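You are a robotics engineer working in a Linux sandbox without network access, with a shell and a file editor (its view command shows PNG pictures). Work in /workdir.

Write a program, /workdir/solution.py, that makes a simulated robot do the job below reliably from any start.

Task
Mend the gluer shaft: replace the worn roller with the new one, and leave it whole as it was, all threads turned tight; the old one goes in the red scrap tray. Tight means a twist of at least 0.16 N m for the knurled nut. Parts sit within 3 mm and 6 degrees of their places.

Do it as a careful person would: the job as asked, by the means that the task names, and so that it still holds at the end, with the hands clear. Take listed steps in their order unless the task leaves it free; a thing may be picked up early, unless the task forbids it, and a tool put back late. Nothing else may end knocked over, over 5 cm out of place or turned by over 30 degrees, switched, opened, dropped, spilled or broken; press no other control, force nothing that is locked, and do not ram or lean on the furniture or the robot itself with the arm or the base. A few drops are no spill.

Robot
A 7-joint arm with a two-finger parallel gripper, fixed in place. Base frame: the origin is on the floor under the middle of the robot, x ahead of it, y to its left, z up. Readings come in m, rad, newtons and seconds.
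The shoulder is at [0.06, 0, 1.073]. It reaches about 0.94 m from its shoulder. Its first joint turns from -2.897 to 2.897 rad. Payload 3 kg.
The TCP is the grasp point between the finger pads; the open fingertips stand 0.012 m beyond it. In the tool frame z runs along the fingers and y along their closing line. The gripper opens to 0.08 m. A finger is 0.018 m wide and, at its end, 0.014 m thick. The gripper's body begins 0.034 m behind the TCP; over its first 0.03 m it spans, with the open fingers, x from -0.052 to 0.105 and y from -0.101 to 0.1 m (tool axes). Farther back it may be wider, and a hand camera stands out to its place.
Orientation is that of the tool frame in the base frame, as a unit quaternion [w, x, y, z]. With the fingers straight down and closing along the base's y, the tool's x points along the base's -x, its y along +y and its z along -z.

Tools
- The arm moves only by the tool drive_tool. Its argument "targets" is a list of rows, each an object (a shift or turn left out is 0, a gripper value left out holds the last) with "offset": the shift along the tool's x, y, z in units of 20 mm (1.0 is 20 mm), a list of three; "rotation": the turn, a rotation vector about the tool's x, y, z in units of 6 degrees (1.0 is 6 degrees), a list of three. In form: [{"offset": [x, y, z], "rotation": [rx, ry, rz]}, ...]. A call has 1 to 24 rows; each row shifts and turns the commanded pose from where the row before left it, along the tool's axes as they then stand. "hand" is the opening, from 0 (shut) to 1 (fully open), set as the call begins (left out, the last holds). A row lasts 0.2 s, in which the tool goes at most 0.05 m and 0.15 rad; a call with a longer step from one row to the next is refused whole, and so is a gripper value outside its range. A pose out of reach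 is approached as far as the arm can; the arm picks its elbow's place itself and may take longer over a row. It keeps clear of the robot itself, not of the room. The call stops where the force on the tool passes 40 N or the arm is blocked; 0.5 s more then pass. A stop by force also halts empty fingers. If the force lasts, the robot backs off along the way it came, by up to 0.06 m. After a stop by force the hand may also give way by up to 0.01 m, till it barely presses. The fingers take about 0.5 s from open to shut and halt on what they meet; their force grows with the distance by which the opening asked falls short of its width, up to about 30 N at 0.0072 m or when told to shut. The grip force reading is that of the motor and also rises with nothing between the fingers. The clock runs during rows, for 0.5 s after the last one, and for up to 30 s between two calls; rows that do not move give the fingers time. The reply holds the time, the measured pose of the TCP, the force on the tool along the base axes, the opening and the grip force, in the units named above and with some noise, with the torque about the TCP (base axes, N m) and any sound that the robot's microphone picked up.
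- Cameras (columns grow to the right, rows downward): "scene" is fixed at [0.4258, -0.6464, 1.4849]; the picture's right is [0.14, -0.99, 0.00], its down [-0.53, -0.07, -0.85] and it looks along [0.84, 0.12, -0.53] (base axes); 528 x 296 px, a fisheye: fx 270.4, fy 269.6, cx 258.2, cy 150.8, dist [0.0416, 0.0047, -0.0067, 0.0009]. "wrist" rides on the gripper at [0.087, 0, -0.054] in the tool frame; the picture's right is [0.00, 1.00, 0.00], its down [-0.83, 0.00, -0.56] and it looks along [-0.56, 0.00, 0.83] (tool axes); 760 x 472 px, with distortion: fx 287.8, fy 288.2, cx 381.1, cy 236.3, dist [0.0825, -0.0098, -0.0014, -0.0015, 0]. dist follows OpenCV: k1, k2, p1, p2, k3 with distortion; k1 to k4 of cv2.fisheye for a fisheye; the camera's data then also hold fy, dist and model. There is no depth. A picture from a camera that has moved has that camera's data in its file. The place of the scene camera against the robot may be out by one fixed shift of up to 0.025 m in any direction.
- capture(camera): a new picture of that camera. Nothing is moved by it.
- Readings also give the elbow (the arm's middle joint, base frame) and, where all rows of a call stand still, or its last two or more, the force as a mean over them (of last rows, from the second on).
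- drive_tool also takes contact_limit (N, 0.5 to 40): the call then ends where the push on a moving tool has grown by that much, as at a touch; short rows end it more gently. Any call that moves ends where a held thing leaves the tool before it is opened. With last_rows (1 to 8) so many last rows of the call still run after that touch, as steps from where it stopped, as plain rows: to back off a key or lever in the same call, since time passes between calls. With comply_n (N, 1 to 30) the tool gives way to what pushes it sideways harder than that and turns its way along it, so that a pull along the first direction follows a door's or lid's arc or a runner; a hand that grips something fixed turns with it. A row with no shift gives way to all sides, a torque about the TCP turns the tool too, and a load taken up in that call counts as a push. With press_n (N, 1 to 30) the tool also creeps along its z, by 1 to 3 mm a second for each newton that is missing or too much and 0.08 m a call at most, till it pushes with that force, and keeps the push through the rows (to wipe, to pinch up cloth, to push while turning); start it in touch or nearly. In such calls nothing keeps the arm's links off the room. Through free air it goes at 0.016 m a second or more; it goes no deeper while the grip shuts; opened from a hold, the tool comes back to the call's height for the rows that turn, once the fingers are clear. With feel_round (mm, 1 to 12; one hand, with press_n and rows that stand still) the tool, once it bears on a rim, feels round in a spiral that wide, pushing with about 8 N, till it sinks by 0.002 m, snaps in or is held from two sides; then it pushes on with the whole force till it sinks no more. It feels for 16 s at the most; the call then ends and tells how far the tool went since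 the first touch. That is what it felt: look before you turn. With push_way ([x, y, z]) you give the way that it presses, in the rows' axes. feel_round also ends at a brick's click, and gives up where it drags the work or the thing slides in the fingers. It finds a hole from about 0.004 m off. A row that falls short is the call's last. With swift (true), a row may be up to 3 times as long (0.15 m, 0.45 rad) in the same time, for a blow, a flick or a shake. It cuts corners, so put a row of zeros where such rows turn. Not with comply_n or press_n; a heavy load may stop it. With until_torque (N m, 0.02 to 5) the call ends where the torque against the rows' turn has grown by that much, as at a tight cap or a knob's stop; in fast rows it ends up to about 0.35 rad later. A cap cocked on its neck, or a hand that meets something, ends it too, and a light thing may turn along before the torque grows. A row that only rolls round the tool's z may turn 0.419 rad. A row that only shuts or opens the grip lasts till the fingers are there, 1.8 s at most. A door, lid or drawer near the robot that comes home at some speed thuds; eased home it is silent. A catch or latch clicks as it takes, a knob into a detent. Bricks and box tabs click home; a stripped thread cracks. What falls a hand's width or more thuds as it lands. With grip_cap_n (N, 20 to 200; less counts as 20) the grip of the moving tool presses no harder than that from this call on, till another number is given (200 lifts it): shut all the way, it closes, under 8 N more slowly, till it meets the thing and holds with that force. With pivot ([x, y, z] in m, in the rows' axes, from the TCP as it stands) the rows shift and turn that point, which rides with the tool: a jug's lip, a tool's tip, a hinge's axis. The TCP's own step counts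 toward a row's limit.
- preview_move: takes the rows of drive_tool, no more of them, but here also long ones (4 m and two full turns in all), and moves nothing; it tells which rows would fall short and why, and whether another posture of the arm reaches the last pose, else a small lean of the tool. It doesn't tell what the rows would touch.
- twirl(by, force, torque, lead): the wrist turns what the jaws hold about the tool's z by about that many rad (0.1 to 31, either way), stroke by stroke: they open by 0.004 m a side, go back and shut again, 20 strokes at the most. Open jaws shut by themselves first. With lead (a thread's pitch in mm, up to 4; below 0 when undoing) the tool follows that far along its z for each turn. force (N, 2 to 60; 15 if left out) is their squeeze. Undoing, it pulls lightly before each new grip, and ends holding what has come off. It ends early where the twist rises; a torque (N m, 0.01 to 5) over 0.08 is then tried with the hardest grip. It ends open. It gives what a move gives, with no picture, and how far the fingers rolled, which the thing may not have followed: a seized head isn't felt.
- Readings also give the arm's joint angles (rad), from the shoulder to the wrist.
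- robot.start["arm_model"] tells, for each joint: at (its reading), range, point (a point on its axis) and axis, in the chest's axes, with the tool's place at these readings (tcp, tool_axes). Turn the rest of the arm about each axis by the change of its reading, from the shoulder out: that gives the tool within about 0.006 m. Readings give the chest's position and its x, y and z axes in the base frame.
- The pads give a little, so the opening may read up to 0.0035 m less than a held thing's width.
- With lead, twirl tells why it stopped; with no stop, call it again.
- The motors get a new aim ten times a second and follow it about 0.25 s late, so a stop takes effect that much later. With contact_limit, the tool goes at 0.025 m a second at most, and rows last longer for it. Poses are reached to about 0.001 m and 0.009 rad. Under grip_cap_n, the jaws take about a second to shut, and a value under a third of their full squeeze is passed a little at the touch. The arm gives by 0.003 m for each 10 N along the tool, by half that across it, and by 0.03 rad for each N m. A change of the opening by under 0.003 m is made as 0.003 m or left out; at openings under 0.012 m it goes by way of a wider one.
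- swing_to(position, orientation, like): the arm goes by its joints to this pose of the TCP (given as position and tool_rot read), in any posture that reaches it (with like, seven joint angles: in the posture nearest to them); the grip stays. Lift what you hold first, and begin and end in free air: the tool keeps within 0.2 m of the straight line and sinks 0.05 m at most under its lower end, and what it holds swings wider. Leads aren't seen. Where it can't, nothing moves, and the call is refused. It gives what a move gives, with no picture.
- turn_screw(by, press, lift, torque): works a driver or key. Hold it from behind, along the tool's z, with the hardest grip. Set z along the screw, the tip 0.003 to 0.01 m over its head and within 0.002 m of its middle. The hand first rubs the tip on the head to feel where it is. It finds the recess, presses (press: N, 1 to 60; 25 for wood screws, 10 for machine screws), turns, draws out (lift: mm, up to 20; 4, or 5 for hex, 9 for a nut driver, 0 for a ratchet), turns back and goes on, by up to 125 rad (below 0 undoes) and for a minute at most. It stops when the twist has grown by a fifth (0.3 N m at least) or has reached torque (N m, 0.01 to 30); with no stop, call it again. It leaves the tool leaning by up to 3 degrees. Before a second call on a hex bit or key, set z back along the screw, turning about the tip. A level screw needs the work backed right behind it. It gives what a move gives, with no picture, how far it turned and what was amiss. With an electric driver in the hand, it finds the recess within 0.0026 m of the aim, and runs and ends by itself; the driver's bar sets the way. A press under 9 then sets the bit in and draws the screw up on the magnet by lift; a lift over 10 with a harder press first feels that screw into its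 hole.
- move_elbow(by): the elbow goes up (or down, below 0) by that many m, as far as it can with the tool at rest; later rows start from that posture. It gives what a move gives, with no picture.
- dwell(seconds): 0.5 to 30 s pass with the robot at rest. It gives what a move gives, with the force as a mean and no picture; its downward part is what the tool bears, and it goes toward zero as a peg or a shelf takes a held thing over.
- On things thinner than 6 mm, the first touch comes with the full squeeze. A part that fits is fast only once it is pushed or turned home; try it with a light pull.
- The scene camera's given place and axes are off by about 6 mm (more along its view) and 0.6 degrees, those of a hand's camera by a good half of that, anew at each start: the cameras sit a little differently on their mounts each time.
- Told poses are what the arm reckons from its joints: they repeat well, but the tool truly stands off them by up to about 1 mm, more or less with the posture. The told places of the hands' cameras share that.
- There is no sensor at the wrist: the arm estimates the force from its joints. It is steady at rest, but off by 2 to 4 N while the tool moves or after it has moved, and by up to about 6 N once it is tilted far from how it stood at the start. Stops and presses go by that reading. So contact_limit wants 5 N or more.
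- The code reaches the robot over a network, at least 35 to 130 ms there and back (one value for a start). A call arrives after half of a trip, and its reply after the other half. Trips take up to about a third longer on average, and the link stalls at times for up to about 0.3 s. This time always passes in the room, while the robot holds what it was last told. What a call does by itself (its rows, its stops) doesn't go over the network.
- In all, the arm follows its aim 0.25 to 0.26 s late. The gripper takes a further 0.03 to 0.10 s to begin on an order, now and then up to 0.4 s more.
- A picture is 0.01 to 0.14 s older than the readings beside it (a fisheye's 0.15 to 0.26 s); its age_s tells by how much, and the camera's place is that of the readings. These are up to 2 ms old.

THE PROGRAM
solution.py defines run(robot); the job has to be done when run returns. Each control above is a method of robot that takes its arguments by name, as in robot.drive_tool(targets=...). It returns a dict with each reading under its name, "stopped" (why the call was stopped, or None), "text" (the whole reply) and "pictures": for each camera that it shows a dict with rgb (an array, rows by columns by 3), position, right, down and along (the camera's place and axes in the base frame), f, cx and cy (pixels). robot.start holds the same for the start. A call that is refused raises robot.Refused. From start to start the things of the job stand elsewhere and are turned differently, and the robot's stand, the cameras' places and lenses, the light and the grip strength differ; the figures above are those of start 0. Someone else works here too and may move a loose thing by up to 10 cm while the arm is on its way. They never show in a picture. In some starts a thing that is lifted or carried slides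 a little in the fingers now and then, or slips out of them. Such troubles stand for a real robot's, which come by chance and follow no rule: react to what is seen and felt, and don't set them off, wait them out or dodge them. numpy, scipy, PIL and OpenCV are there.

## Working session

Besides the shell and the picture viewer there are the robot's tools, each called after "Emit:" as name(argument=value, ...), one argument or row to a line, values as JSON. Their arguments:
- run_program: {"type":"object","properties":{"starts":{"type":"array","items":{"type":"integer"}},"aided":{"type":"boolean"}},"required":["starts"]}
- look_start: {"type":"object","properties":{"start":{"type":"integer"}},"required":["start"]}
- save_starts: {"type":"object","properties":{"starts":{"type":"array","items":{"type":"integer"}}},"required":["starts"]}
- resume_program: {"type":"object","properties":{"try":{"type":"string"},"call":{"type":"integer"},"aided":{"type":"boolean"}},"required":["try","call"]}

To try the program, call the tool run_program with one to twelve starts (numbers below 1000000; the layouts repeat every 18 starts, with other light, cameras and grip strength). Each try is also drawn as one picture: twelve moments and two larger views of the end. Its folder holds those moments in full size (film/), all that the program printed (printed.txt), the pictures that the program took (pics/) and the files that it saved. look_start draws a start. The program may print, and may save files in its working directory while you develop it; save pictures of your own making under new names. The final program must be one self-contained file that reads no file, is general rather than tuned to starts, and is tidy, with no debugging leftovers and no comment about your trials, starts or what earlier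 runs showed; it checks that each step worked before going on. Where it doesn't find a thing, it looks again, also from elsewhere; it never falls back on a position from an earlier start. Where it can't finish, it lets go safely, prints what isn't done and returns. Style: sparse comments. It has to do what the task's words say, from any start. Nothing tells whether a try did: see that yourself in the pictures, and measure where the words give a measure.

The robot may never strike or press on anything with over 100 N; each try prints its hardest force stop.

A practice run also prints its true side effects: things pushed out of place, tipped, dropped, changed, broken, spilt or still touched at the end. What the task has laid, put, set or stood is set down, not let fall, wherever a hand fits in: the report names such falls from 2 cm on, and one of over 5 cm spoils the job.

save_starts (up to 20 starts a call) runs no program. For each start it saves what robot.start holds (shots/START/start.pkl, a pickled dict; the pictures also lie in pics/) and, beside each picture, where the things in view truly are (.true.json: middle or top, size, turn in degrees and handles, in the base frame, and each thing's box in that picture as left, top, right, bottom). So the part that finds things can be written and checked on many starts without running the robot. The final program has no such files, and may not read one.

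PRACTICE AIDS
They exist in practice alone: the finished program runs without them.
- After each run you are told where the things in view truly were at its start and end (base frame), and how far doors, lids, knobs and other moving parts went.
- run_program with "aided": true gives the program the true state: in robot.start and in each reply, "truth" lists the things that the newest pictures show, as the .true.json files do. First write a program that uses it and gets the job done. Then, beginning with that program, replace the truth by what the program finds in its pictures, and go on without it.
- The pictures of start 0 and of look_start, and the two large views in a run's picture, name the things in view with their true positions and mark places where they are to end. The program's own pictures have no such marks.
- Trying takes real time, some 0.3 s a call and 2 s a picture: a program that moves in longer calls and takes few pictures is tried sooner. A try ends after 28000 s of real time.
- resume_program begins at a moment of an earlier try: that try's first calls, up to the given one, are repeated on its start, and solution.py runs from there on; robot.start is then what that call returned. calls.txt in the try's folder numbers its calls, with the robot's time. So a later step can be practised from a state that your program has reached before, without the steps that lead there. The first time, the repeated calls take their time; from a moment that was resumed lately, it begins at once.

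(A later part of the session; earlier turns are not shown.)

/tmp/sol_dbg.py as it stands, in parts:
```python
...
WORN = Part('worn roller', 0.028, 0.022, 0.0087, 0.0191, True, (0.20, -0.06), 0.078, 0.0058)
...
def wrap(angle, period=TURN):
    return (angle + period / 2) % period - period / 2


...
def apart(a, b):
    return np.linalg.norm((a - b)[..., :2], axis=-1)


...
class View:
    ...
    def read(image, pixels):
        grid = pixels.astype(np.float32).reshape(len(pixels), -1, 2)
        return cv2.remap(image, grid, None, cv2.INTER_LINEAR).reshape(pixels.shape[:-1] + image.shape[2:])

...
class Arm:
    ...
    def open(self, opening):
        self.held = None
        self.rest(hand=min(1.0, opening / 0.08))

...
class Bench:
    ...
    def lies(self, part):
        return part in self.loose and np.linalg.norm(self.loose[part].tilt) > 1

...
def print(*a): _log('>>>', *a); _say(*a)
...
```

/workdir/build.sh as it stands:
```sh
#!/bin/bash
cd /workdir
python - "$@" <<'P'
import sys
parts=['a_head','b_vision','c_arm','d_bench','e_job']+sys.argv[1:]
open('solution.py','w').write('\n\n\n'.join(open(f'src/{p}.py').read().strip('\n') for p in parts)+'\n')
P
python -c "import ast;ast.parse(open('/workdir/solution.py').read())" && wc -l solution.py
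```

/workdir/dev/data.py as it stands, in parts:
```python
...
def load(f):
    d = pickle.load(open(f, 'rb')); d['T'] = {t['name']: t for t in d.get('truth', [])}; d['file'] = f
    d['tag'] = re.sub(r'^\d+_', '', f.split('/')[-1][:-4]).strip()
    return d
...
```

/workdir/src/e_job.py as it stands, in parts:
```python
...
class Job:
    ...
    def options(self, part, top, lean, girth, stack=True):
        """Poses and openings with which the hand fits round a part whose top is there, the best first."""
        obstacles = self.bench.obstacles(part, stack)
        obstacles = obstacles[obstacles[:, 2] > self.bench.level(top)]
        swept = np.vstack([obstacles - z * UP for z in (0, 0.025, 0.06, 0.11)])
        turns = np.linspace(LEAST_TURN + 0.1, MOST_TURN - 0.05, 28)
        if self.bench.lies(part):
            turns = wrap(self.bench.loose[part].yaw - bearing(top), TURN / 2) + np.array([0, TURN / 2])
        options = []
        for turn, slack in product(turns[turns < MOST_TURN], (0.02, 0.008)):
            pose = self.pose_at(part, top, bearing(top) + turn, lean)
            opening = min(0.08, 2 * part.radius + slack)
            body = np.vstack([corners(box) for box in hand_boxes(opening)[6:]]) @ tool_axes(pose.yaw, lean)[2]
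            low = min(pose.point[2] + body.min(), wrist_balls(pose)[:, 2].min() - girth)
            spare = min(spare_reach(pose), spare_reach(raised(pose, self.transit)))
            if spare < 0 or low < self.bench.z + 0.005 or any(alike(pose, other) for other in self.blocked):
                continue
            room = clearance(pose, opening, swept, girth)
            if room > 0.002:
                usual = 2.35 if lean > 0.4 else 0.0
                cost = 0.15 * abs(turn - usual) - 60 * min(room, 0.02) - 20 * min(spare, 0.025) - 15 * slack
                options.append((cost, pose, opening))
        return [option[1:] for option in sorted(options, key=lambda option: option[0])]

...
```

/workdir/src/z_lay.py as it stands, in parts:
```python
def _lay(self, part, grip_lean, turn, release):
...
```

Emit:
run_program(
  starts=[144,145,146,147,148,149,150,151,152],
  aided=true,
)

```text
start 144: the program ran to its end; ended at 465 s after 312 calls; force stops 0; side effects: none; picture: runs/047_start144/film.png
truly, at the start (base frame, m): shaft collar middle [0.689, 0.336, 0.776], turned -45.0 degrees; belt roller middle [0.689, 0.336, 0.793], turned -45.0 degrees; short spacer sleeve middle [0.689, 0.336, 0.811], turned -45.0 degrees; new roller middle [0.773, 0.122, 0.751], turned 125.0 degrees; long spacer sleeve middle [0.689, 0.336, 0.853], turned -45.0 degrees; knurled nut middle [0.689, 0.336, 0.874], turned -45.0 degrees; worn roller middle [0.689, 0.336, 0.829], turned -45.0 degrees; red scrap tray top [0.877, 0.269, 0.744], turned -45.0 degrees
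truly, at the end (base frame, m): belt roller middle [0.689, 0.336, 0.793], turned -45.0 degrees; new roller middle [0.689, 0.336, 0.829], turned 135.0 degrees; long spacer sleeve middle [0.69, 0.336, 0.853], turned 104.0 degrees; knurled nut middle [0.689, 0.336, 0.874], turned 78.0 degrees; worn roller middle [0.876, 0.267, 0.755], turned -3.0 degrees; red scrap tray top [0.877, 0.269, 0.744], turned -45.0 degrees; scrap tray middle [0.877, 0.269, 0.752], turned -45.0 degrees; leaflet middle [1.001, 0.505, 0.873], turned -51.0 degrees
Trying again: the knurled nut slipped out of the fingers (injected).
Trying again: the knurled nut slipped out of the fingers (injected).
Trying again: the spacer sleeve slipped out of the fingers (injected).
Trying again: the spacer sleeve slipped out of the fingers (injected).
The new roller is on the shaft, the nut is tight and the worn roller is in the scrap tray.

start 145: the program ran to its end; ended at 543 s after 377 calls; force stops 0; side effects: shaft worn was dropped, not set down; picture: runs/047_start145/film.png
truly, at the start (base frame, m): belt roller middle [0.3, 0.575, 0.793], turned 0.0 degrees; new roller middle [0.49, 0.444, 0.751], turned -101.0 degrees; long spacer sleeve middle [0.3, 0.575, 0.853], turned 0.0 degrees; knurled nut middle [0.3, 0.575, 0.874], turned 0.0 degrees; worn roller middle [0.3, 0.575, 0.829], turned 0.0 degrees; red scrap tray top [0.482, 0.631, 0.744], turned 120.0 degrees
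truly, at the end (base frame, m): 
Trying again: the knurled nut slipped out of the fingers (injected).
Trying again: the worn roller slipped out of the fingers (injected).
Trying again: the worn roller slipped out of the fingers (injected).
Trying again: the worn roller slipped out of the fingers (injected).
The new roller is on the shaft, the nut is tight and the worn roller is in the scrap tray.

start 146: the program ran to its end; ended at 458 s after 308 calls; force stops 0; side effects: none; picture: runs/047_start146/film.png
truly, at the start (base frame, m): shaft collar middle [0.675, 0.05, 0.776], turned -90.0 degrees; belt roller middle [0.675, 0.05, 0.793], turned -90.0 degrees; short spacer sleeve middle [0.675, 0.05, 0.811], turned -90.0 degrees; new roller middle [0.601, -0.075, 0.751], turned -86.0 degrees; long spacer sleeve middle [0.675, 0.05, 0.853], turned -90.0 degrees; knurled nut middle [0.675, 0.05, 0.874], turned -90.0 degrees; worn roller middle [0.675, 0.05, 0.829], turned -90.0 degrees; red scrap tray top [0.76, -0.13, 0.744], turned -90.0 degrees
truly, at the end (base frame, m): belt roller middle [0.675, 0.05, 0.793], turned -90.0 degrees; new roller middle [0.675, 0.05, 0.829], turned -90.0 degrees; long spacer sleeve middle [0.675, 0.05, 0.853], turned -92.0 degrees; knurled nut middle [0.675, 0.05, 0.874], turned -40.0 degrees; worn roller middle [0.761, -0.131, 0.755], turned -83.0 degrees; red scrap tray top [0.76, -0.13, 0.744], turned -90.0 degrees; scrap tray middle [0.76, -0.13, 0.752], turned -90.0 degrees; leaflet middle [0.994, 0.045, 0.873], turned -80.0 degrees
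Trying again: the knurled nut slipped out of the fingers (injected).
Trying again: the spacer sleeve slipped out of the fingers (injected).
Trying again: the worn roller slipped out of the fingers (injected).
Trying again: the worn roller slipped out of the fingers (injected).
The new roller is on the shaft, the nut is tight and the worn roller is in the scrap tray.

start 147: the program ran to its end; ended at 295 s after 208 calls; force stops 0; side effects: shaft sleeve on the floor; picture: runs/047_start147/film.png
truly, at the start (base frame, m): shaft collar middle [0.725, 0.0, 0.776], turned -90.0 degrees; belt roller middle [0.725, 0.0, 0.793], turned -90.0 degrees; new roller middle [0.578, -0.173, 0.751], turned 67.0 degrees; long spacer sleeve middle [0.725, 0.0, 0.853], turned -90.0 degrees; knurled nut middle [0.725, 0.0, 0.874], turned -90.0 degrees; worn roller middle [0.725, 0.0, 0.829], turned -90.0 degrees; red scrap tray top [0.779, -0.155, 0.744], turned 102.0 degrees
truly, at the end (base frame, m): belt roller middle [0.725, 0.0, 0.793], turned -90.0 degrees; new roller middle [0.725, 0.0, 0.829], turned 88.0 degrees; long spacer sleeve middle [0.103, -0.361, 0.016], turned -157.0 degrees; knurled nut middle [0.645, 0.129, 0.747], turned 56.0 degrees; worn roller middle [0.78, -0.155, 0.755], turned -51.0 degrees; red scrap tray top [0.779, -0.155, 0.744], turned 102.0 degrees; scrap tray middle [0.779, -0.155, 0.752], turned 102.0 degrees; leaflet middle [0.993, -0.003, 0.873], turned -94.0 degrees
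Trying again: the knurled nut slipped out of the fingers.
Trying again: the spacer sleeve slipped out of the fingers.
Trying again: the new roller slipped out of the fingers (injected).
Trying again: the spacer sleeve slipped out of the fingers (injected).
Stopped: the spacer sleeve is nowhere to be seen. Not done: put back the sleeve, put back the nut, tighten the nut, see that the worn roller is in the tray.

start 148: the program ran to its end; ended at 469 s after 339 calls; force stops 0; side effects: none; picture: runs/047_start148/film.png
truly, at the start (base frame, m): belt roller middle [0.0, 0.575, 0.793], turned 0.0 degrees; new roller middle [0.023, 0.492, 0.751], turned 96.0 degrees; long spacer sleeve middle [0.0, 0.575, 0.853], turned 0.0 degrees; knurled nut middle [0.0, 0.575, 0.874], turned 0.0 degrees; worn roller middle [0.0, 0.575, 0.829], turned 0.0 degrees; red scrap tray top [0.155, 0.551, 0.744], turned -114.0 degrees; scrap tray middle [0.155, 0.551, 0.752], turned -114.0 degrees
truly, at the end (base frame, m): shaft collar middle [0.0, 0.575, 0.776], turned 0.0 degrees; belt roller middle [0.0, 0.575, 0.793], turned 0.0 degrees; new roller middle [0.0, 0.575, 0.829], turned 60.0 degrees; long spacer sleeve middle [0.0, 0.576, 0.853], turned 0.0 degrees; knurled nut middle [0.0, 0.575, 0.874], turned 132.0 degrees; worn roller middle [0.156, 0.551, 0.755], turned 118.0 degrees; red scrap tray top [0.156, 0.552, 0.744], turned -114.0 degrees; scrap tray middle [0.156, 0.552, 0.752], turned -114.0 degrees; leaflet middle [-0.06, 0.805, 0.873], turned -15.0 degrees
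Trying again: the spacer sleeve slipped out of the fingers (injected).
Trying again: the worn roller slipped out of the fingers (injected).
Trying again: the worn roller slipped out of the fingers (injected).
Trying again: the spacer sleeve slipped out of the fingers (injected).
The new roller is on the shaft, the nut is tight and the worn roller is in the scrap tray.

start 149: the program ran to its end; ended at 415 s after 289 calls; force stops 0; side effects: shaft nut on the floor; shaft nut was dropped, not set down; shaft orange was dropped, not set down; picture: runs/047_start149/film.png
truly, at the start (base frame, m): belt roller middle [0.15, 0.725, 0.793], turned 0.0 degrees; new roller middle [0.303, 0.766, 0.751], turned 139.0 degrees; long spacer sleeve middle [0.15, 0.725, 0.853], turned 0.0 degrees; knurled nut middle [0.15, 0.725, 0.874], turned 0.0 degrees; worn roller middle [0.15, 0.725, 0.829], turned 0.0 degrees; red scrap tray top [0.247, 0.629, 0.744], turned 69.0 degrees; scrap tray middle [0.247, 0.629, 0.752], turned 69.0 degrees
truly, at the end (base frame, m): belt roller middle [0.15, 0.725, 0.793], turned 0.0 degrees; new roller middle [0.15, 0.725, 0.829], turned 0.0 degrees; long spacer sleeve middle [0.15, 0.725, 0.853], turned -2.0 degrees; worn roller middle [0.244, 0.625, 0.755], turned 145.0 degrees; red scrap tray top [0.246, 0.625, 0.744], turned 69.0 degrees; scrap tray middle [0.246, 0.625, 0.752], turned 69.0 degrees; leaflet middle [0.164, 1.012, 0.873], turned -12.0 degrees
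Trying again: the knurled nut slipped out of the fingers (injected).
Trying again: the spacer sleeve slipped out of the fingers (injected).
Trying again: the new roller slipped out of the fingers.
Trying again: the new roller slipped out of the fingers (injected).
Trying again: the knurled nut slipped out of the fingers (injected).
Stopped: the knurled nut is nowhere to be seen. Not done: put back the nut, tighten the nut, see that the worn roller is in the tray.

start 150: the program ran to its end; ended at 416 s after 278 calls; force stops 0; side effects: none; picture: runs/047_start150/film.png
truly, at the start (base frame, m): shaft collar middle [0.477, 0.548, 0.776], turned -45.0 degrees; belt roller middle [0.477, 0.548, 0.793], turned -45.0 degrees; short spacer sleeve middle [0.477, 0.548, 0.811], turned -45.0 degrees; new roller middle [0.584, 0.375, 0.751], turned -58.0 degrees; long spacer sleeve middle [0.477, 0.548, 0.853], turned -45.0 degrees; knurled nut middle [0.477, 0.548, 0.874], turned -45.0 degrees; worn roller middle [0.477, 0.548, 0.829], turned -45.0 degrees; red scrap tray top [0.664, 0.481, 0.744], turned -45.0 degrees
truly, at the end (base frame, m): belt roller middle [0.477, 0.548, 0.793], turned -45.0 degrees; new roller middle [0.477, 0.548, 0.829], turned -45.0 degrees; long spacer sleeve middle [0.477, 0.549, 0.853], turned -46.0 degrees; knurled nut middle [0.477, 0.548, 0.874], turned 76.0 degrees; worn roller middle [0.664, 0.483, 0.755], turned -28.0 degrees; red scrap tray top [0.664, 0.481, 0.744], turned -45.0 degrees; scrap tray middle [0.664, 0.481, 0.752], turned -45.0 degrees; leaflet middle [0.763, 0.777, 0.873], turned -38.0 degrees
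Trying again: the new roller slipped out of the fingers (injected).
The new roller is on the shaft, the nut is tight and the worn roller is in the scrap tray.

start 151: the program ran to its end; ended at 523 s after 342 calls; force stops 0; side effects: none; picture: runs/047_start151/film.png
truly, at the start (base frame, m): shaft collar middle [0.583, 0.583, 0.776], turned -45.0 degrees; belt roller middle [0.583, 0.583, 0.793], turned -45.0 degrees; short spacer sleeve middle [0.583, 0.583, 0.811], turned -45.0 degrees; new roller middle [0.555, 0.485, 0.751], turned -30.0 degrees; long spacer sleeve middle [0.583, 0.583, 0.853], turned -45.0 degrees; knurled nut middle [0.583, 0.583, 0.874], turned -45.0 degrees; worn roller middle [0.583, 0.583, 0.829], turned -45.0 degrees; red scrap tray top [0.677, 0.41, 0.744], turned -6.0 degrees
truly, at the end (base frame, m): shaft collar middle [0.584, 0.584, 0.776], turned -45.0 degrees; belt roller middle [0.584, 0.584, 0.793], turned -45.0 degrees; short spacer sleeve middle [0.584, 0.584, 0.811], turned -48.0 degrees; new roller middle [0.584, 0.583, 0.829], turned -45.0 degrees; long spacer sleeve middle [0.584, 0.584, 0.853], turned -45.0 degrees; knurled nut middle [0.583, 0.583, 0.874], turned 66.0 degrees; worn roller middle [0.679, 0.413, 0.755], turned 73.0 degrees; red scrap tray top [0.677, 0.41, 0.744], turned -5.0 degrees; scrap tray middle [0.677, 0.41, 0.752], turned -5.0 degrees
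Trying again: the knurled nut slipped out of the fingers (injected).
Trying again: the worn roller slipped out of the fingers (injected).
The new roller is on the shaft, the nut is tight and the worn roller is in the scrap tray.

start 152: the program ran to its end; ended at 532 s after 365 calls; force stops 0; side effects: shaft worn was dropped, not set down; picture: runs/047_start152/film.png
truly, at the start (base frame, m): shaft collar middle [0.477, 0.548, 0.776], turned -45.0 degrees; belt roller middle [0.477, 0.548, 0.793], turned -45.0 degrees; short spacer sleeve middle [0.477, 0.548, 0.811], turned -45.0 degrees; new roller middle [0.457, 0.417, 0.751], turned -82.0 degrees; long spacer sleeve middle [0.477, 0.548, 0.853], turned -45.0 degrees; knurled nut middle [0.477, 0.548, 0.874], turned -45.0 degrees; worn roller middle [0.477, 0.548, 0.829], turned -45.0 degrees; red scrap tray top [0.665, 0.481, 0.744], turned -45.0 degrees
truly, at the end (base frame, m): 
Trying again: the spacer sleeve slipped out of the fingers (injected).
Trying again: the worn roller slipped out of the fingers (injected).
Trying again: the worn roller slipped out of the fingers (injected).
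Trying again: the new roller slipped out of the fingers (injected).
The new roller is on the shaft, the nut is tight and the worn roller is in the scrap tray.
```

```bash
cd /workdir; for s in 145 152 147 149; do echo "== $s"; grep "INJECT\|^ *approach\|>>>" runs/047_start$s/log.txt | cut -c1-125; done; tail -12 runs/047_start145/log.txt | cut -c1-150
```

```text
== 145
      approach knurled nut [0.136  0.5013 0.7545] turn 0.02 lean 0.0 open 0.06 room 0.0449 spare 0.278
INJECT knurled nut [0.1361 0.5016 0.7538] lean 0.0 foot dist 0.18
>>> Trying again: the knurled nut slipped out of the fingers (injected).
      approach spacer sleeve [0.3193 0.3955 0.7665] turn 0.02 lean 0.0 open 0.052000000000000005 room 0.0714 spare 0.312
      approach worn roller [0.3005 0.5745 0.8413] turn 2.35 lean 0.73 open 0.076 room 0.0714 spare 0.248
      approach worn roller [0.4816 0.6329 0.7665] turn 3.07 lean 0.73 open 0.064 room 0.0021 spare 0.118
INJECT worn roller [0.4338 0.5697 0.9306] lean 0.73 foot dist 0.133
>>> Trying again: the worn roller slipped out of the fingers (injected).
      approach worn roller [0.4201 0.5717 0.7625] turn -0.34 lean 0.0 open 0.076 room 0.0179 spare 0.114
INJECT worn roller [0.4324 0.5828 0.9315] lean 0.0 foot dist 0.132
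>>> Trying again: the worn roller slipped out of the fingers (injected).
      approach worn roller [0.3716 0.5594 0.7625] turn 1.99 lean -0.2 open 0.076 room 0.0077 spare 0.131
      approach worn roller [0.373  0.562  0.7625] turn 1.99 lean -0.2 open 0.076 room 0.0077 spare 0.128
      approach worn roller [0.3752 0.5628 0.7625] turn 1.81 lean 0.0 open 0.076 room 0.0032 spare 0.144
      approach worn roller [0.3737 0.562  0.7625] turn 1.99 lean 0.0 open 0.076 room 0.0022 spare 0.146
INJECT worn roller [0.381  0.5658 0.9305] lean 0.0 foot dist 0.081
>>> Trying again: the worn roller slipped out of the fingers (injected).
      approach worn roller [0.3871 0.617  0.7625] turn 2.53 lean 0.0 open 0.076 room 0.0145 spare 0.092
      approach worn roller [0.4829 0.6307 0.7665] turn 0.02 lean 0.0 open 0.064 room 0.0119 spare 0.032
      approach new roller [0.4919 0.443  0.7625] turn 0.02 lean 0.0 open 0.076 room 0.0545 spare 0.171
      approach spacer sleeve [0.322  0.3953 0.7665] turn 0.02 lean 0.0 open 0.052000000000000005 room 0.0708 spare 0.311
      approach knurled nut [0.1348 0.5006 0.7545] turn 0.02 lean 0.0 open 0.06 room 0.0455 spare 0.279
>>> The new roller is on the shaft, the nut is tight and the worn roller is in the scrap tray.
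== 152
      approach knurled nut [0.3129 0.6213 0.7539] turn 0.02 lean 0.0 open 0.06 room 0.0406 spare 0.118
INJECT spacer sleeve [0.4439 0.5334 0.93  ] lean 0.0 foot dist 0.036
>>> Trying again: the spacer sleeve slipped out of the fingers (injected).
      approach worn roller [0.4773 0.5481 0.8401] turn 2.35 lean 0.73 open 0.076 room 0.0708 spare 0.184
      approach worn roller [0.6639 0.479  0.7659] turn 2.89 lean 0.73 open 0.064 room 0.0022 spare 0.107
INJECT worn roller [0.6371 0.4669 0.9292] lean 0.73 foot dist 0.179
>>> Trying again: the worn roller slipped out of the fingers (injected).
      approach worn roller [0.679  0.5118 0.7659] turn 3.25 lean 0.35 open 0.064 room 0.0022 spare 0.047
      approach worn roller [0.6819 0.5078 0.7659] turn 3.25 lean 0.35 open 0.064 room 0.0035 spare 0.048
      approach worn roller [0.6825 0.5082 0.7659] turn 3.25 lean 0.35 open 0.064 room 0.0028 spare 0.047
      approach worn roller [0.6826 0.5083 0.7659] turn 3.25 lean 0.35 open 0.064 room 0.0027 spare 0.047
      approach worn roller [0.6659 0.4824 0.7659] turn 3.25 lean 0.35 open 0.064 room 0.0086 spare 0.075
INJECT worn roller [0.6634 0.4821 0.7769] lean 0.35 foot dist 0.197
>>> Trying again: the worn roller slipped out of the fingers (injected).
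      approach worn roller [0.6748 0.4912 0.7659] turn 0.02 lean 0.0 open 0.076 room 0.0079 spare 0.005
      approach worn roller [0.6656 0.4812 0.7659] turn 0.02 lean 0.0 open 0.076 room 0.0079 spare 0.018
      approach new roller [0.4554 0.4164 0.7619] turn 0.02 lean 0.0 open 0.076 room 0.0375 spare 0.215
INJECT new roller [0.4617 0.4427 0.9303] lean 0.0 foot dist 0.107
>>> Trying again: the new roller slipped out of the fingers (injected).
      approach new roller [0.4633 0.4438 0.7619] turn 0.02 lean 0.0 open 0.076 room 0.0269 spare 0.190
      approach spacer sleeve [0.3702 0.5292 0.7659] turn -0.34 lean 0.0 open 0.052000000000000005 room 0.0253 spare 0.175
      approach knurled nut [0.3126 0.6218 0.7539] turn 0.02 lean 0.0 open 0.06 room 0.0408 spare 0.118
>>> The new roller is on the shaft, the nut is tight and the worn roller is in the scrap tray.
== 147
>>> Trying again: the knurled nut slipped out of the fingers.
>>> Trying again: the spacer sleeve slipped out of the fingers.
      approach worn roller [ 0.7248 -0.0008  0.841 ] turn 2.35 lean 0.73 open 0.076 room 0.0713 spare 0.207
      approach worn roller [ 0.7797 -0.1554  0.7663] turn 3.25 lean 0.73 open 0.064 room 0.0021 spare 0.140
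      approach new roller [ 0.579  -0.174   0.7623] turn 0.02 lean 0.0 open 0.076 room 0.0370 spare 0.241
INJECT new roller [ 0.7249 -0.0004  0.8556] lean 0.0 foot dist 0.0
>>> Trying again: the new roller slipped out of the fingers (injected).
      approach spacer sleeve [ 0.5571 -0.0481  0.7663] turn 0.02 lean 0.0 open 0.052000000000000005 room 0.0844 spare 0.287
INJECT spacer sleeve [ 0.6752 -0.0146  0.9301] lean 0.0 foot dist 0.052
>>> Trying again: the spacer sleeve slipped out of the fingers (injected).
>>> Stopped: the spacer sleeve is nowhere to be seen. Not done: put back the sleeve, put back the nut, tighten the nut, see t
== 149
INJECT knurled nut [0.0176 0.6648 0.9296] lean 0.0 foot dist 0.144
>>> Trying again: the knurled nut slipped out of the fingers (injected).
INJECT spacer sleeve [0.0768 0.5999 0.929 ] lean 0.0 foot dist 0.144
>>> Trying again: the spacer sleeve slipped out of the fingers (injected).
      approach worn roller [0.1489 0.7245 0.8393] turn 2.35 lean 0.73 open 0.076 room 0.0618 spare 0.144
      approach worn roller [0.2453 0.6283 0.765 ] turn -1.24 lean 0.73 open 0.064 room 0.0022 spare 0.067
      approach new roller [0.3016 0.766  0.761 ] turn 3.07 lean 0.2 open 0.076 room 0.0218 spare 0.026
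>>> Trying again: the new roller slipped out of the fingers.
      approach new roller [0.3041 0.7685 0.761 ] turn 3.07 lean 0.2 open 0.076 room 0.0212 spare 0.023
INJECT new roller [0.2679 0.711  0.9276] lean 0.2 foot dist 0.12
>>> Trying again: the new roller slipped out of the fingers (injected).
      approach new roller [0.2636 0.7144 0.774 ] turn -0.09 lean 0.2 open 0.076 room 0.0027 spare 0.008
      approach new roller [0.1238 0.4858 0.761 ] turn 2.35 lean 0.9 open 0.076 room 0.0508 spare 0.351
      approach new roller [0.1036 0.4791 0.761 ] turn 0.02 lean 0.0 open 0.076 room 0.0715 spare 0.305
      approach spacer sleeve [0.074  0.5978 0.765 ] turn 0.02 lean 0.0 open 0.052000000000000005 room 0.0262 spare 0.190
      approach knurled nut [0.0177 0.6757 0.753 ] turn -0.34 lean 0.0 open 0.06 room 0.0203 spare 0.112
INJECT knurled nut [0.1096 0.7093 0.9291] lean 0.0 foot dist 0.042
>>> Trying again: the knurled nut slipped out of the fingers (injected).
>>> Stopped: the knurled nut is nowhere to be seen. Not done: put back the nut, tighten the nut, see that the worn roller is 
      find_on_shaft knurled nut gap 0.78 true [0.136, 0.502, 0.747] 63.0 (0.0s)
#371 538.3 check_tray.search.rise._go2 n=2  p=[0.3001, 0.5735, 0.9304] F=[1.5, 0.5, -0.9] Tz=0.01 w=0.0524 g=0.0 q=[1.15, 0.382, 0.026, 1.93, -0.014, 
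#372 539.3 check_tray.search.open.rest n=1 {'hand': 1.0} p=[0.3002, 0.5736, 0.9305] F=[1.6, 0.7, -0.5] Tz=0.01 w=0.08 g=0.0 q=[1.15, 0.382, 0.026, 1.9
#374 540.9 check_tray.search.travel._go2 n=5  p=[0.4506, 0.581, 0.9903] F=[-1.0, -0.8, -2.0] Tz=-0.24 w=0.08 g=0.1 q=[0.997, 0.539, -0.023, 1.513, 0.0
#375 SHOT 55 check_tray.search.scan.look
      find_tray [0.4828 0.6307 0.7405] -60.1 true [0.483, 0.632, 0.752] (0.0s)
      find_standing worn roller [0.4835 0.6343 0.7625] share 0.79 err [ 0.5  1.3 -3.5] yaw -4.1 truetilt 180 (0.1s)
      find_standing worn roller [0.4823 0.6326 0.7665] share 0.79 err [-0.7 -0.4  0.5] yaw 4.9 truetilt 180 (0.1s)
#376 542.0 finish.open.rest n=1 {'hand': 1.0} p=[0.4503, 0.5814, 0.99] F=[-0.5, -0.5, -1.3] Tz=-0.08 w=0.08 g=0.0 q=[0.997, 0.541, -0.021, 1.511, 0.01
#377 542.8 finish._go2 n=1  p=[0.4503, 0.5814, 0.9901] F=[-0.8, -0.6, -1.7] Tz=-0.09 w=0.08 g=0.1 q=[0.997, 0.541, -0.021, 1.511, 0.016, 1.089, -0.009
>>> The new roller is on the shaft, the nut is tight and the worn roller is in the scrap tray.
cpu 33.945054062
```

View /workdir/runs/047_start145/film.png

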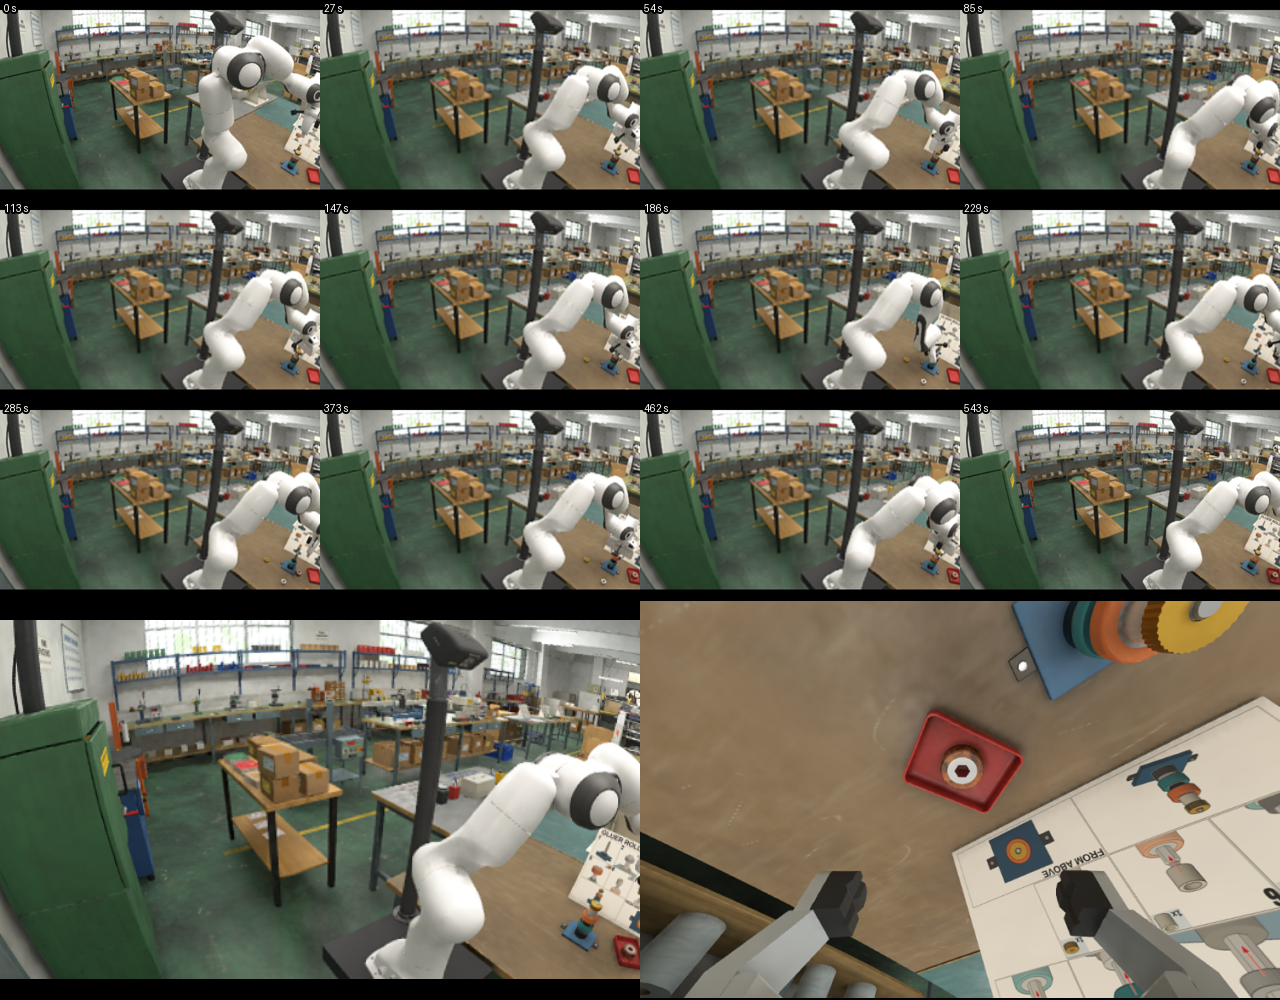

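```bash
cd /workdir; grep "recover.open\|recover.rest\|finish" runs/040_start120/log.txt | sed -E 's/F=.*w=/w=/; s/q3.*//' | cut -c1-130 | awk 'NR<=14 || NR>36'; grep "thud" runs/040_start120/log.txt | sed -E 's/F=.*w=/w=/; s/q3.*\[/[/' | cut -c1-130 | head -20; grep "set_down.open" runs/040_start120/log.txt | grep -o "p=\[.*\] F" | awk '{print $3}' | tr '\n' ' '
```

```text
#158 267.1 recover.rest n=8  p=[0.5992, 0.1813, 0.8664] w=0.0 g=21.6 
#159 268.1 recover.open.rest n=1 {'hand': 0.1} p=[0.5992, 0.1813, 0.8663] w=0.0082 g=0.0 
#193 313.9 recover.rest n=8  p=[0.5993, 0.1804, 0.8301] w=0.0 g=20.3 
#194 314.9 recover.open.rest n=1 {'hand': 0.1} p=[0.5993, 0.1804, 0.8301] w=0.0082 g=0.1 
#226 359.9 recover.rest n=8  p=[0.5999, 0.1819, 0.8662] w=0.0 g=22.0 
#227 360.9 recover.open.rest n=1 {'hand': 0.1} p=[0.5999, 0.1819, 0.8662] w=0.0082 g=0.0 
#258 404.7 recover.rest n=8  p=[0.6003, 0.1813, 0.9028] w=0.0 g=17.4 
#259 406.0 recover.open.rest n=1 {'hand': 0.1} p=[0.6003, 0.1813, 0.9028] w=0.0082 g=0.1 
#321 494.7 recover.rest n=8  p=[0.5993, 0.1811, 0.8526] w=0.0 g=22.2 
#322 496.0 recover.open.rest n=1 {'hand': 0.1} p=[0.5993, 0.1811, 0.8526] w=0.0082 g=0.0 
#337 515.9 recover.rest n=8  p=[0.5991, 0.1812, 0.8604] w=0.0 g=22.1 
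#338 516.9 recover.open.rest n=1 {'hand': 0.1} p=[0.5991, 0.1812, 0.8604] w=0.0082 g=0.1 
#506 768.0 recover.rest n=8  p=[0.599, 0.1808, 0.8596] w=0.0 g=20.2 
#507 769.1 recover.open.rest n=1 {'hand': 0.1} p=[0.599, 0.1808, 0.8596] w=0.0082 g=0.0 
#192 311.8 scrap.park.set_down n=4  p=[0.5995, 0.1802, 0.83] w=0.0 g=20.1 ['heard: thud']
#257 402.5 scrap.pick.rise n=6  p=[0.6001, 0.1813, 0.9029] w=0.0 g=17.2 ['heard: thud']
#634 955.5 scrap.park.set_down n=4  p=[0.6006, 0.1813, 0.7904] w=0.0 g=22.0 ['heard: thud']
#781 1159.5 check_tray.scrap.park._ap.approach.travel n=5  p=[0.5107, 0.3324, 0.9298] w=0.0 g=19.0 ['heard: thud']
#1321 1895.4 check_tray.scrap.pick.rise n=6  p=[0.5084, 0.3384, 0.9291] w=0.0 g=21.8 ['heard: thud']
0.7517] 0.7563] 0.7549] 0.7553] 0.7565] 0.7558] 0.7568] 0.7561] 0.7564] 0.7557] 0.7559] 0.7562] 0.7558] 0.7555] 0.7566] 0.7563] 0.7559] 0.7564] 0.7563] 0.7565] 0.7563] 0.7541] 0.7568] 0.7561] 0.7562] 0.7551] 0.7562] 0.7564] 0.7564] 0.7562] 0.7564] 0.7554] 0.7562] 0.7558] 0.7561] 0.756] 0.7553] 0.756] 0.7565] 0.7542] 0.7566] 0.7563] 0.7565] 0.7561] 0.7561] 0.7559] 0.7548] 0.7553] 0.7557] 0.7558] 0.7562] 0.7547] 0.7562] 0.7564] 0.7563] 0.7563] 0.7563] 0.7552] 
```

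```bash
cd /workdir; for d in runs/047_* runs/040_start120 runs/040_start128; do echo -n "$d: "; for p in "worn roller" "new roller" "spacer sleeve" "knurled nut"; do echo -n "$p $(grep "find_\(standing\|held\) $p" $d/log.txt | grep -o 'truetilt.[0-9]*' | awk '{print int(($2+20)/90)*90}' | uniq | tr '\n' ',') | "; done; echo; done; grep "INJECT" runs/047_start1{44,46,48,50,51}/log.txt | cut -c10-120; grep -A1 INJECT runs/047_*/log.txt | grep -c thud
```

```text
runs/047_start144: worn roller 0, | new roller 0, | spacer sleeve 90,180, | knurled nut 0, | 
runs/047_start145: worn roller 0,180,0,180, | new roller 0, | spacer sleeve 0, | knurled nut 0, | 
runs/047_start146: worn roller 0, | new roller 0, | spacer sleeve 0, | knurled nut 0, | 
runs/047_start147: worn roller 0, | new roller 0, | spacer sleeve 90, | knurled nut 0, | 
runs/047_start148: worn roller 0, | new roller 0, | spacer sleeve 0, | knurled nut 0, | 
runs/047_start149: worn roller 0, | new roller 0,180, | spacer sleeve 0, | knurled nut 0, | 
runs/047_start150: worn roller 0, | new roller 0, | spacer sleeve 0, | knurled nut 0, | 
runs/047_start151: worn roller 0, | new roller 0, | spacer sleeve 0, | knurled nut 0, | 
runs/047_start152: worn roller 90,180, | new roller 0, | spacer sleeve 180, | knurled nut 0, | 
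runs/040_start120: worn roller 0,180,0, | new roller 0, | spacer sleeve 0, | knurled nut 0, | 
runs/040_start128: worn roller 0, | new roller 0, | spacer sleeve 0, | knurled nut 0, | 
start144/log.txt:INJECT knurled nut [0.6895 0.3352 0.9035] lean 0.0 foot dist 0.0
start144/log.txt:INJECT knurled nut [0.5092 0.3343 0.9306] lean 0.0 foot dist 0.18
start144/log.txt:INJECT spacer sleeve [0.6893 0.3355 0.9304] lean 0.0 foot dist 0.0
start144/log.txt:INJECT spacer sleeve [0.6539 0.3755 0.9306] lean 0.0 foot dist 0.054
start146/log.txt:INJECT knurled nut [0.6925 0.2299 0.7527] lean 0.0 foot dist 0.18
start146/log.txt:INJECT spacer sleeve [0.4997 0.0886 0.9283] lean 0.0 foot dist 0.179
start146/log.txt:INJECT worn roller [0.6722 0.0524 0.8528] lean 0.73 foot dist 0.003
start146/log.txt:INJECT worn roller [ 0.6792 -0.1223  0.9281] lean 0.73 foot dist 0.173
start148/log.txt:INJECT spacer sleeve [-0.0895  0.418   0.9298] lean 0.0 foot dist 0.18
start148/log.txt:INJECT worn roller [0.1592 0.55   0.8197] lean 0.73 foot dist 0.161
start148/log.txt:INJECT worn roller [0.1502 0.5516 0.7764] lean 0.0 foot dist 0.152
start148/log.txt:INJECT spacer sleeve [0.0012 0.5746 0.9295] lean 0.0 foot dist 0.001
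start150/log.txt:INJECT new roller [0.4772 0.5494 0.8905] lean 0.0 foot dist 0.0
start151/log.txt:INJECT knurled nut [0.4081 0.5476 0.8435] lean 0.0 foot dist 0.18
start151/log.txt:INJECT worn roller [0.5718 0.5589 0.9287] lean 0.73 foot dist 0.028
16
```

```bash
cd /workdir; python - <<'P'
import pickle,glob
for r in '145','152','149':
    out=[]
    for f in sorted(glob.glob(f'runs/047_start{r}/*.pkl')):
        d=pickle.load(open(f,'rb')); t=d.get('truth')
        w=[x for x in t or [] if x['name']==('worn roller' if r!='149' else 'new roller')]
        out.append(f"{f.split('/')[-1][:7]}:{'-' if t is None else len(t)}{'/'+str(w[0]['tilt'])+'/'+str(w[0]['centre'][2]) if w else ''}")
    print(r,' '.join(out[16:]))
P
grep "scrap.set_down\|scrap.*grip.feel" runs/047_start145/log.txt | tail -5 | cut -c1-150; grep "thread_on" runs/047_start149/log.txt | head -9 | cut -c1-150;  cat runs/047_start145/printed.txt | tail -3; ls runs/047_start145 | grep -v pkl
```

```text
145 17_scra:9/180/0.751 18_scra:9/180/0.751 19_scra:9/19/0.759 20_scra:10/19/0.759 21_scra:10/19/0.759 22_scra:9/19/0.759 23_scra:10/19/0.759 24_scra:10/19/0.759 25_scra:9/19/0.759 26_scra:10/19/0.759 27_scra:10/19/0.759 28_scra:9/19/0.759 29_scra:10/19/0.759 30_scra:10/19/0.759 31_scra:0 32_scra:0 33_scra:0 34_scra:8/180/0.925 35_scra:0 36_refi:0 37_refi:0 38_refi:0 39_refi:0 40_refi:0 41_refi:0 42_refi:0 43_refi:0 44_refi:0 45_refi:0 46_refi:0 47_refi:0 48_refi:0 49_tigh:0 50_tigh:0 51_tigh:0 52_tigh:0 53_tigh:0 54_tigh:0 55_chec:0
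152 17_scra:9/149/0.768 18_scra:10/149/0.768 19_scra:9/149/0.768 20_scra:10/149/0.768 21_scra:9/149/0.768 22_scra:10/149/0.768 23_scra:8/149/0.768 24_scra:10/149/0.939 25_scra:9/180/0.755 26_scra:9/180/0.755 27_scra:8/180/0.755 28_scra:10/180/0.925 29_scra:0 30_refi:0 31_refi:0 32_refi:0 33_refi:0 34_refi:0 35_refi:0 36_refi:0 37_refi:0 38_refi:0 39_refi:0 40_refi:0 41_refi:0 42_refi:0 43_refi:0 44_refi:0 45_refi:0 46_tigh:0 47_tigh:0 48_tigh:0 49_tigh:0 50_tigh:0 51_tigh:0 52_chec:0
149 17_refi:8/0/0.751 18_refi:10/0/0.751 19_refi:7/0/0.751 20_refi:9/90/0.768 21_refi:8/90/0.768 22_refi:9/130/0.926 23_refi:9/180/0.751 24_refi:9/180/0.751 25_refi:6/180/0.751 26_refi:8/180/0.916 27_refi:8/180/0.916 28_refi:7/180/0.829 29_refi:10/180/0.829 30_refi:9/180/0.829 31_refi:8/180/0.829 32_refi:8/180/0.829 33_refi:10/180/0.829 34_refi:8/180/0.829 35_reco:8/180/0.829 36_reco:8/180/0.829 37_reco:8/180/0.829 38_refi:8/180/0.829 39_refi:8/180/0.829 40_refi:8/180/0.829 41_refi:9/180/0.829 42_refi:9/180/0.829 43_refi:9/180/0.829 44_refi:8/180/0.829 45_refi:9/180/0.829 46_refi:6/180/0.829 47_refi:10/180/0.829 48_refi:8/180/0.829
#216 334.5 scrap.set_down._go2 n=4  p=[0.4835, 0.6327, 0.7943] F=[-2.2, -0.6, -2.6] Tz=-0.1 w=0.0554 g=37.4 q=[1.045, 1.044, -0.098, 1.162, 0.106, 0.9
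#217 339.0 scrap.set_down.feel._go2 n=18 {'contact_limit': 7} p=[0.4831, 0.6328, 0.7613] F=[1.8, 1.3, -1.3] Tz=0.03 w=0.0554 g=37.1 q=[1.04, 1.112, -0
#218 340.3 scrap.set_down.open.rest n=1 {'hand': 0.8} p=[0.4826, 0.6321, 0.7611] F=[1.0, 0.4, -2.0] Tz=0.02 w=0.0635 g=0.0 q=[1.04, 1.11, -0.091, 1.12
#219 342.1 scrap.set_down.rise._go2 n=6  p=[0.4827, 0.6324, 0.9303] F=[-1.3, 1.1, -2.5] Tz=-0.09 w=0.0635 g=0.0 q=[1.038, 0.836, -0.087, 1.171, 0.072,
#220 SHOT 35 scrap.set_down.scan.look
#193 308.8 refit.thread_on.over_shaft.travel._go2 n=7  p=[0.1489, 0.7243, 0.9289] F=[-0.3, 0.0, -1.1] Tz=-0.03 w=0.0551 g=30.8 q=[1.454, 0.712, -0.009
#194 309.6 refit.thread_on.over_shaft.square.swing n=0  p=[0.1488, 0.7242, 0.9289] F=[-0.4, 0.0, -1.1] Tz=-0.06 w=0.0551 g=31.7 q=[1.454, 0.712, -0.00
#195 SHOT 26 refit.thread_on.scan.look
#197 311.4 refit.thread_on.over_shaft.travel._go2 n=2  p=[0.1489, 0.7245, 0.9291] F=[-1.8, -0.1, -1.5] Tz=-0.03 w=0.0551 g=31.4 q=[1.424, 0.709, 0.033
#198 312.3 refit.thread_on.over_shaft.square.swing n=0  p=[0.1493, 0.7245, 0.9289] F=[-1.7, 0.3, -1.6] Tz=-0.06 w=0.0551 g=31.3 q=[1.459, 0.71, -0.016
#199 SHOT 27 refit.thread_on.scan.look
#200 313.9 refit.thread_on._go2 n=1  p=[0.1488, 0.7243, 0.9172] F=[-0.1, -0.2, -1.2] Tz=0.17 w=0.0551 g=31.6 q=[1.457, 0.724, -0.01, 1.4, 0.009, 1.018
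#201 317.3 refit.thread_on.feel._go2 n=14 {'contact_limit': 8} p=[0.1493, 0.7238, 0.89] F=[0.8, 1.1, -1.0] Tz=0.08 w=0.0551 g=31.0 q=[1.454, 0.759, -0
#202 318.8 refit.thread_on.slides_on.press.rest n=5 {'press_n': 10, 'comply_n': 3} p=[0.1493, 0.7238, 0.8691] F=[-0.5, -0.3, -0.4] Tz=0.02 w=0.0551 g=
Trying again: the worn roller slipped out of the fingers (injected).
Trying again: the worn roller slipped out of the fingers (injected).
The new roller is on the shaft, the nut is tight and the worn roller is in the scrap tray.
calls.txt
film
film.png
log.txt
pics
printed.txt
solution.py
```

```bash
cd /workdir; cat src/z_lay.py src/z_lay2.py; grep -l "truetilt 1[78]" runs/0[0-3]*/log.txt | while read f; do echo -n "$f: "; grep "truetilt 1[78][0-9]" $f | awk '{print $2,$3}' | sort -u | tr '\n' ';'; echo; done
```

```text
def _lay(self, part, grip_lean, turn, release):
    arm, foot = self.arm, self.bench.foot
    gap = self.gap(part)
    if part is NUT: gap = self.unscrew(gap)
    top = foot + (part.seat + part.height + gap) * UP
    pose = self.pose_at(part, top, bearing(foot) + turn, grip_lean)
    self.over_shaft(opening=0.08)
    assert self.travel(raised(pose, self.transit + 0.08))
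    arm.move(raised(pose, foot[2] + SHAFT_TIP + 0.015))
    self.lift_off(part, pose, top)
    arm.move(raised(pose, self.transit + 0.08))
    self.hold = Hold((part.height - part.radius - 0.005) * UP, 0.0, release, np.inf)
    s = self.search; self.search = lambda *a: None
    self.park(); self.search = s
    _log('LAID', part.name, arm.pose.yaw, arm.point)
    _LAID.append(arm.point)
_LAID = []
def _tour(self):
    self.arm.open(0.08)
    for p in _LAID:
        for z, back, turn in (0.25, 0.06, 0), (0.25, 0.06, 1.6), (0.19, 0, 0.5), (0.065, 0, 0.5):
            point = at_height(p - back * heading(bearing(p) + turn), self.bench.z + z)
            if z < 0.1: self.arm.move(self.arm.pose._replace(point=point))
            elif not self.travel(Pose(point, bearing(p) + turn)): continue
            self.scan()
_ji = Job.__init__
def _ji2(self, robot):
    _ji(self, robot)
    self.todo = self.todo[:1] + [('a', lambda: _lay(self, NUT, -1.57, 1.3, 0.0)), ('b', lambda: _lay(self, SLEEVE, 1.1, 2.3, -0.3)),
        ('c', lambda: _lay(self, WORN, 1.15, 2.0, -0.35)), ('d', lambda: _tour(self))]
Job.__init__ = _ji2
_ji3 = Job.__init__
def _ji4(self, robot):
    _ji(self, robot)
    def forget(): self.bench.loose = {p: f for p, f in self.bench.loose.items()}
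    self.todo = self.todo[:1] + [('a', lambda: _lay(self, NUT, -1.57, 1.3, 0.0)), ('b', lambda: _lay(self, SLEEVE, 1.1, 2.3, -0.3)),
        ('c', lambda: _lay(self, WORN, 1.15, 2.0, -0.35))] + self.todo[3:]
Job.__init__ = _ji4
runs/016_start17/log.txt: knurled nut;
runs/020_start11/log.txt: knurled nut;
runs/020_start2/log.txt: knurled nut;
runs/020_start9/log.txt: knurled nut;
runs/023_start51/log.txt: knurled nut;
runs/038_start114/log.txt: spacer sleeve;
```

```bash
cd /workdir; cat > src/z_exp.py <<'P'
def _ji4(self, robot):
    _ji(self, robot)
    self.todo = self.todo[:3] + [('c', lambda: _lay(self, WORN, 1.15, 2.0, -0.35))] + self.todo[3:4]
Job.__init__ = _ji4
P
./build.sh z_debug z_lay z_exp
```

```text
1505 solution.py
```

Emit:
run_program(
  starts=[146,150,153,155],
  aided=true,
)

```text
start 146: the program ran to its end; ended at 275 s after 179 calls; force stops 0; side effects: none; picture: runs/048_start146/film.png
truly, at the start (base frame, m): shaft collar middle [0.675, 0.05, 0.776], turned -90.0 degrees; belt roller middle [0.675, 0.05, 0.793], turned -90.0 degrees; short spacer sleeve middle [0.675, 0.05, 0.811], turned -90.0 degrees; new roller middle [0.601, -0.075, 0.751], turned -86.0 degrees; long spacer sleeve middle [0.675, 0.05, 0.853], turned -90.0 degrees; knurled nut middle [0.675, 0.05, 0.874], turned -90.0 degrees; worn roller middle [0.675, 0.05, 0.829], turned -90.0 degrees; red scrap tray top [0.76, -0.13, 0.744], turned -90.0 degrees
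truly, at the end (base frame, m): belt roller middle [0.675, 0.05, 0.793], turned -90.0 degrees; short spacer sleeve middle [0.675, 0.05, 0.811], turned -90.0 degrees; new roller middle [0.601, -0.075, 0.751], turned -86.0 degrees; long spacer sleeve middle [0.5, 0.089, 0.753], turned -82.0 degrees; knurled nut middle [0.586, 0.206, 0.747], turned 47.0 degrees; worn roller middle [0.76, -0.131, 0.755], turned -100.0 degrees; red scrap tray top [0.76, -0.13, 0.744], turned -90.0 degrees; scrap tray middle [0.76, -0.13, 0.752], turned -90.0 degrees; leaflet middle [0.994, 0.045, 0.873], turned -80.0 degrees
The new roller is on the shaft, the nut is tight and the worn roller is in the scrap tray.

start 150: the program ran to its end; ended at 276 s after 167 calls; force stops 0; side effects: none; picture: runs/048_start150/film.png
truly, at the start (base frame, m): shaft collar middle [0.477, 0.548, 0.776], turned -45.0 degrees; belt roller middle [0.477, 0.548, 0.793], turned -45.0 degrees; short spacer sleeve middle [0.477, 0.548, 0.811], turned -45.0 degrees; new roller middle [0.584, 0.375, 0.751], turned -58.0 degrees; long spacer sleeve middle [0.477, 0.548, 0.853], turned -45.0 degrees; knurled nut middle [0.477, 0.548, 0.874], turned -45.0 degrees; worn roller middle [0.477, 0.548, 0.829], turned -45.0 degrees; red scrap tray top [0.664, 0.481, 0.744], turned -45.0 degrees
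truly, at the end (base frame, m): belt roller middle [0.477, 0.548, 0.793], turned -45.0 degrees; short spacer sleeve middle [0.477, 0.548, 0.811], turned -45.0 degrees; new roller middle [0.584, 0.375, 0.751], turned -58.0 degrees; knurled nut middle [0.313, 0.622, 0.747], turned 96.0 degrees; worn roller middle [0.665, 0.483, 0.755], turned -166.0 degrees; red scrap tray top [0.665, 0.481, 0.744], turned -45.0 degrees; scrap tray middle [0.665, 0.481, 0.752], turned -45.0 degrees; leaflet middle [0.763, 0.777, 0.873], turned -38.0 degrees
Trying again: the worn roller slipped out of the fingers.
The new roller is on the shaft, the nut is tight and the worn roller is in the scrap tray.

start 153: the program ran to its end; ended at 295 s after 185 calls; force stops 0; side effects: none; picture: runs/048_start153/film.png
truly, at the start (base frame, m): shaft collar middle [0.625, 0.25, 0.776], turned -90.0 degrees; belt roller middle [0.625, 0.25, 0.793], turned -90.0 degrees; short spacer sleeve middle [0.625, 0.25, 0.811], turned -90.0 degrees; new roller middle [0.6, -0.032, 0.751], turned -168.0 degrees; long spacer sleeve middle [0.625, 0.25, 0.853], turned -90.0 degrees; knurled nut middle [0.625, 0.25, 0.874], turned -90.0 degrees; worn roller middle [0.625, 0.25, 0.829], turned -90.0 degrees; red scrap tray top [0.516, 0.163, 0.744], turned -165.0 degrees
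truly, at the end (base frame, m): shaft collar middle [0.625, 0.25, 0.776], turned -90.0 degrees; belt roller middle [0.625, 0.25, 0.793], turned -90.0 degrees; short spacer sleeve middle [0.625, 0.25, 0.811], turned -90.0 degrees; new roller middle [0.6, -0.032, 0.751], turned -168.0 degrees; long spacer sleeve middle [0.716, 0.094, 0.753], turned -105.0 degrees; knurled nut middle [0.536, 0.406, 0.747], turned -22.0 degrees; worn roller middle [0.516, 0.163, 0.755], turned -39.0 degrees; red scrap tray top [0.516, 0.163, 0.744], turned -165.0 degrees; scrap tray middle [0.516, 0.163, 0.752], turned -165.0 degrees; leaflet middle [0.885, 0.285, 0.873], turned -73.0 degrees
Trying again: the hand does not fit into the tray.
The new roller is on the shaft, the nut is tight and the worn roller is in the scrap tray.

start 155: the program ran to its end; ended at 271 s after 166 calls; force stops 0; side effects: none; picture: runs/048_start155/film.png
truly, at the start (base frame, m): belt roller middle [0.477, 0.477, 0.793], turned -45.0 degrees; new roller middle [0.343, 0.436, 0.751], turned -72.0 degrees; long spacer sleeve middle [0.477, 0.477, 0.853], turned -45.0 degrees; knurled nut middle [0.477, 0.477, 0.874], turned -45.0 degrees; worn roller middle [0.477, 0.477, 0.829], turned -45.0 degrees; red scrap tray top [0.626, 0.368, 0.744], turned -155.0 degrees
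truly, at the end (base frame, m): shaft collar middle [0.477, 0.477, 0.776], turned -45.0 degrees; belt roller middle [0.477, 0.477, 0.793], turned -45.0 degrees; short spacer sleeve middle [0.477, 0.477, 0.811], turned -45.0 degrees; new roller middle [0.343, 0.436, 0.751], turned -72.0 degrees; long spacer sleeve middle [0.421, 0.307, 0.753], turned -53.0 degrees; knurled nut middle [0.356, 0.612, 0.747], turned 105.0 degrees; worn roller middle [0.626, 0.37, 0.755], turned 9.0 degrees; red scrap tray top [0.626, 0.368, 0.744], turned -155.0 degrees; scrap tray middle [0.626, 0.368, 0.752], turned -155.0 degrees; leaflet middle [0.752, 0.646, 0.873], turned -38.0 degrees
The new roller is on the shaft, the nut is tight and the worn roller is in the scrap tray.
```

```bash
cd /workdir; for d in runs/048_*; do echo -n "$d: "; grep "find_\(standing\|held\|lying\) worn" $d/log.txt | grep -o 'truetilt.[0-9]*' | awk '{print $2}' | uniq | tr '\n' ','; echo; done
```

```text
runs/048_start146: 90,0,
runs/048_start150: 90,0,
runs/048_start153: 90,0,
runs/048_start155: 90,0,
```

```bash
cd /workdir; python - <<'P'
p='src/e_job.py'; s=open(p).read()
s=s.replace("""        if self.bench.lies(part):
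            turns = wrap(""","""        if self.bench.lies(part) and apart(top, self.bench.loose[part].top) < 0.002:
            turns = wrap(""")
open(p,'w').write(s)
P
cat >> src/z_exp.py <<'P'
_opt = Job.options
def _opt2(self, part, top, lean, girth, stack=True):
    o = _opt(self, part, top, lean, girth, stack)
    if self.bench.lies(part) and apart(top, self.bench.loose[part].top) < 0.002 and o:
        o = [x for x in o if abs(x[0].yaw - o[0][0].yaw) > 2]
    return o
Job.options = _opt2
P
./build.sh z_debug z_lay z_exp
```

```text
1512 solution.py
```

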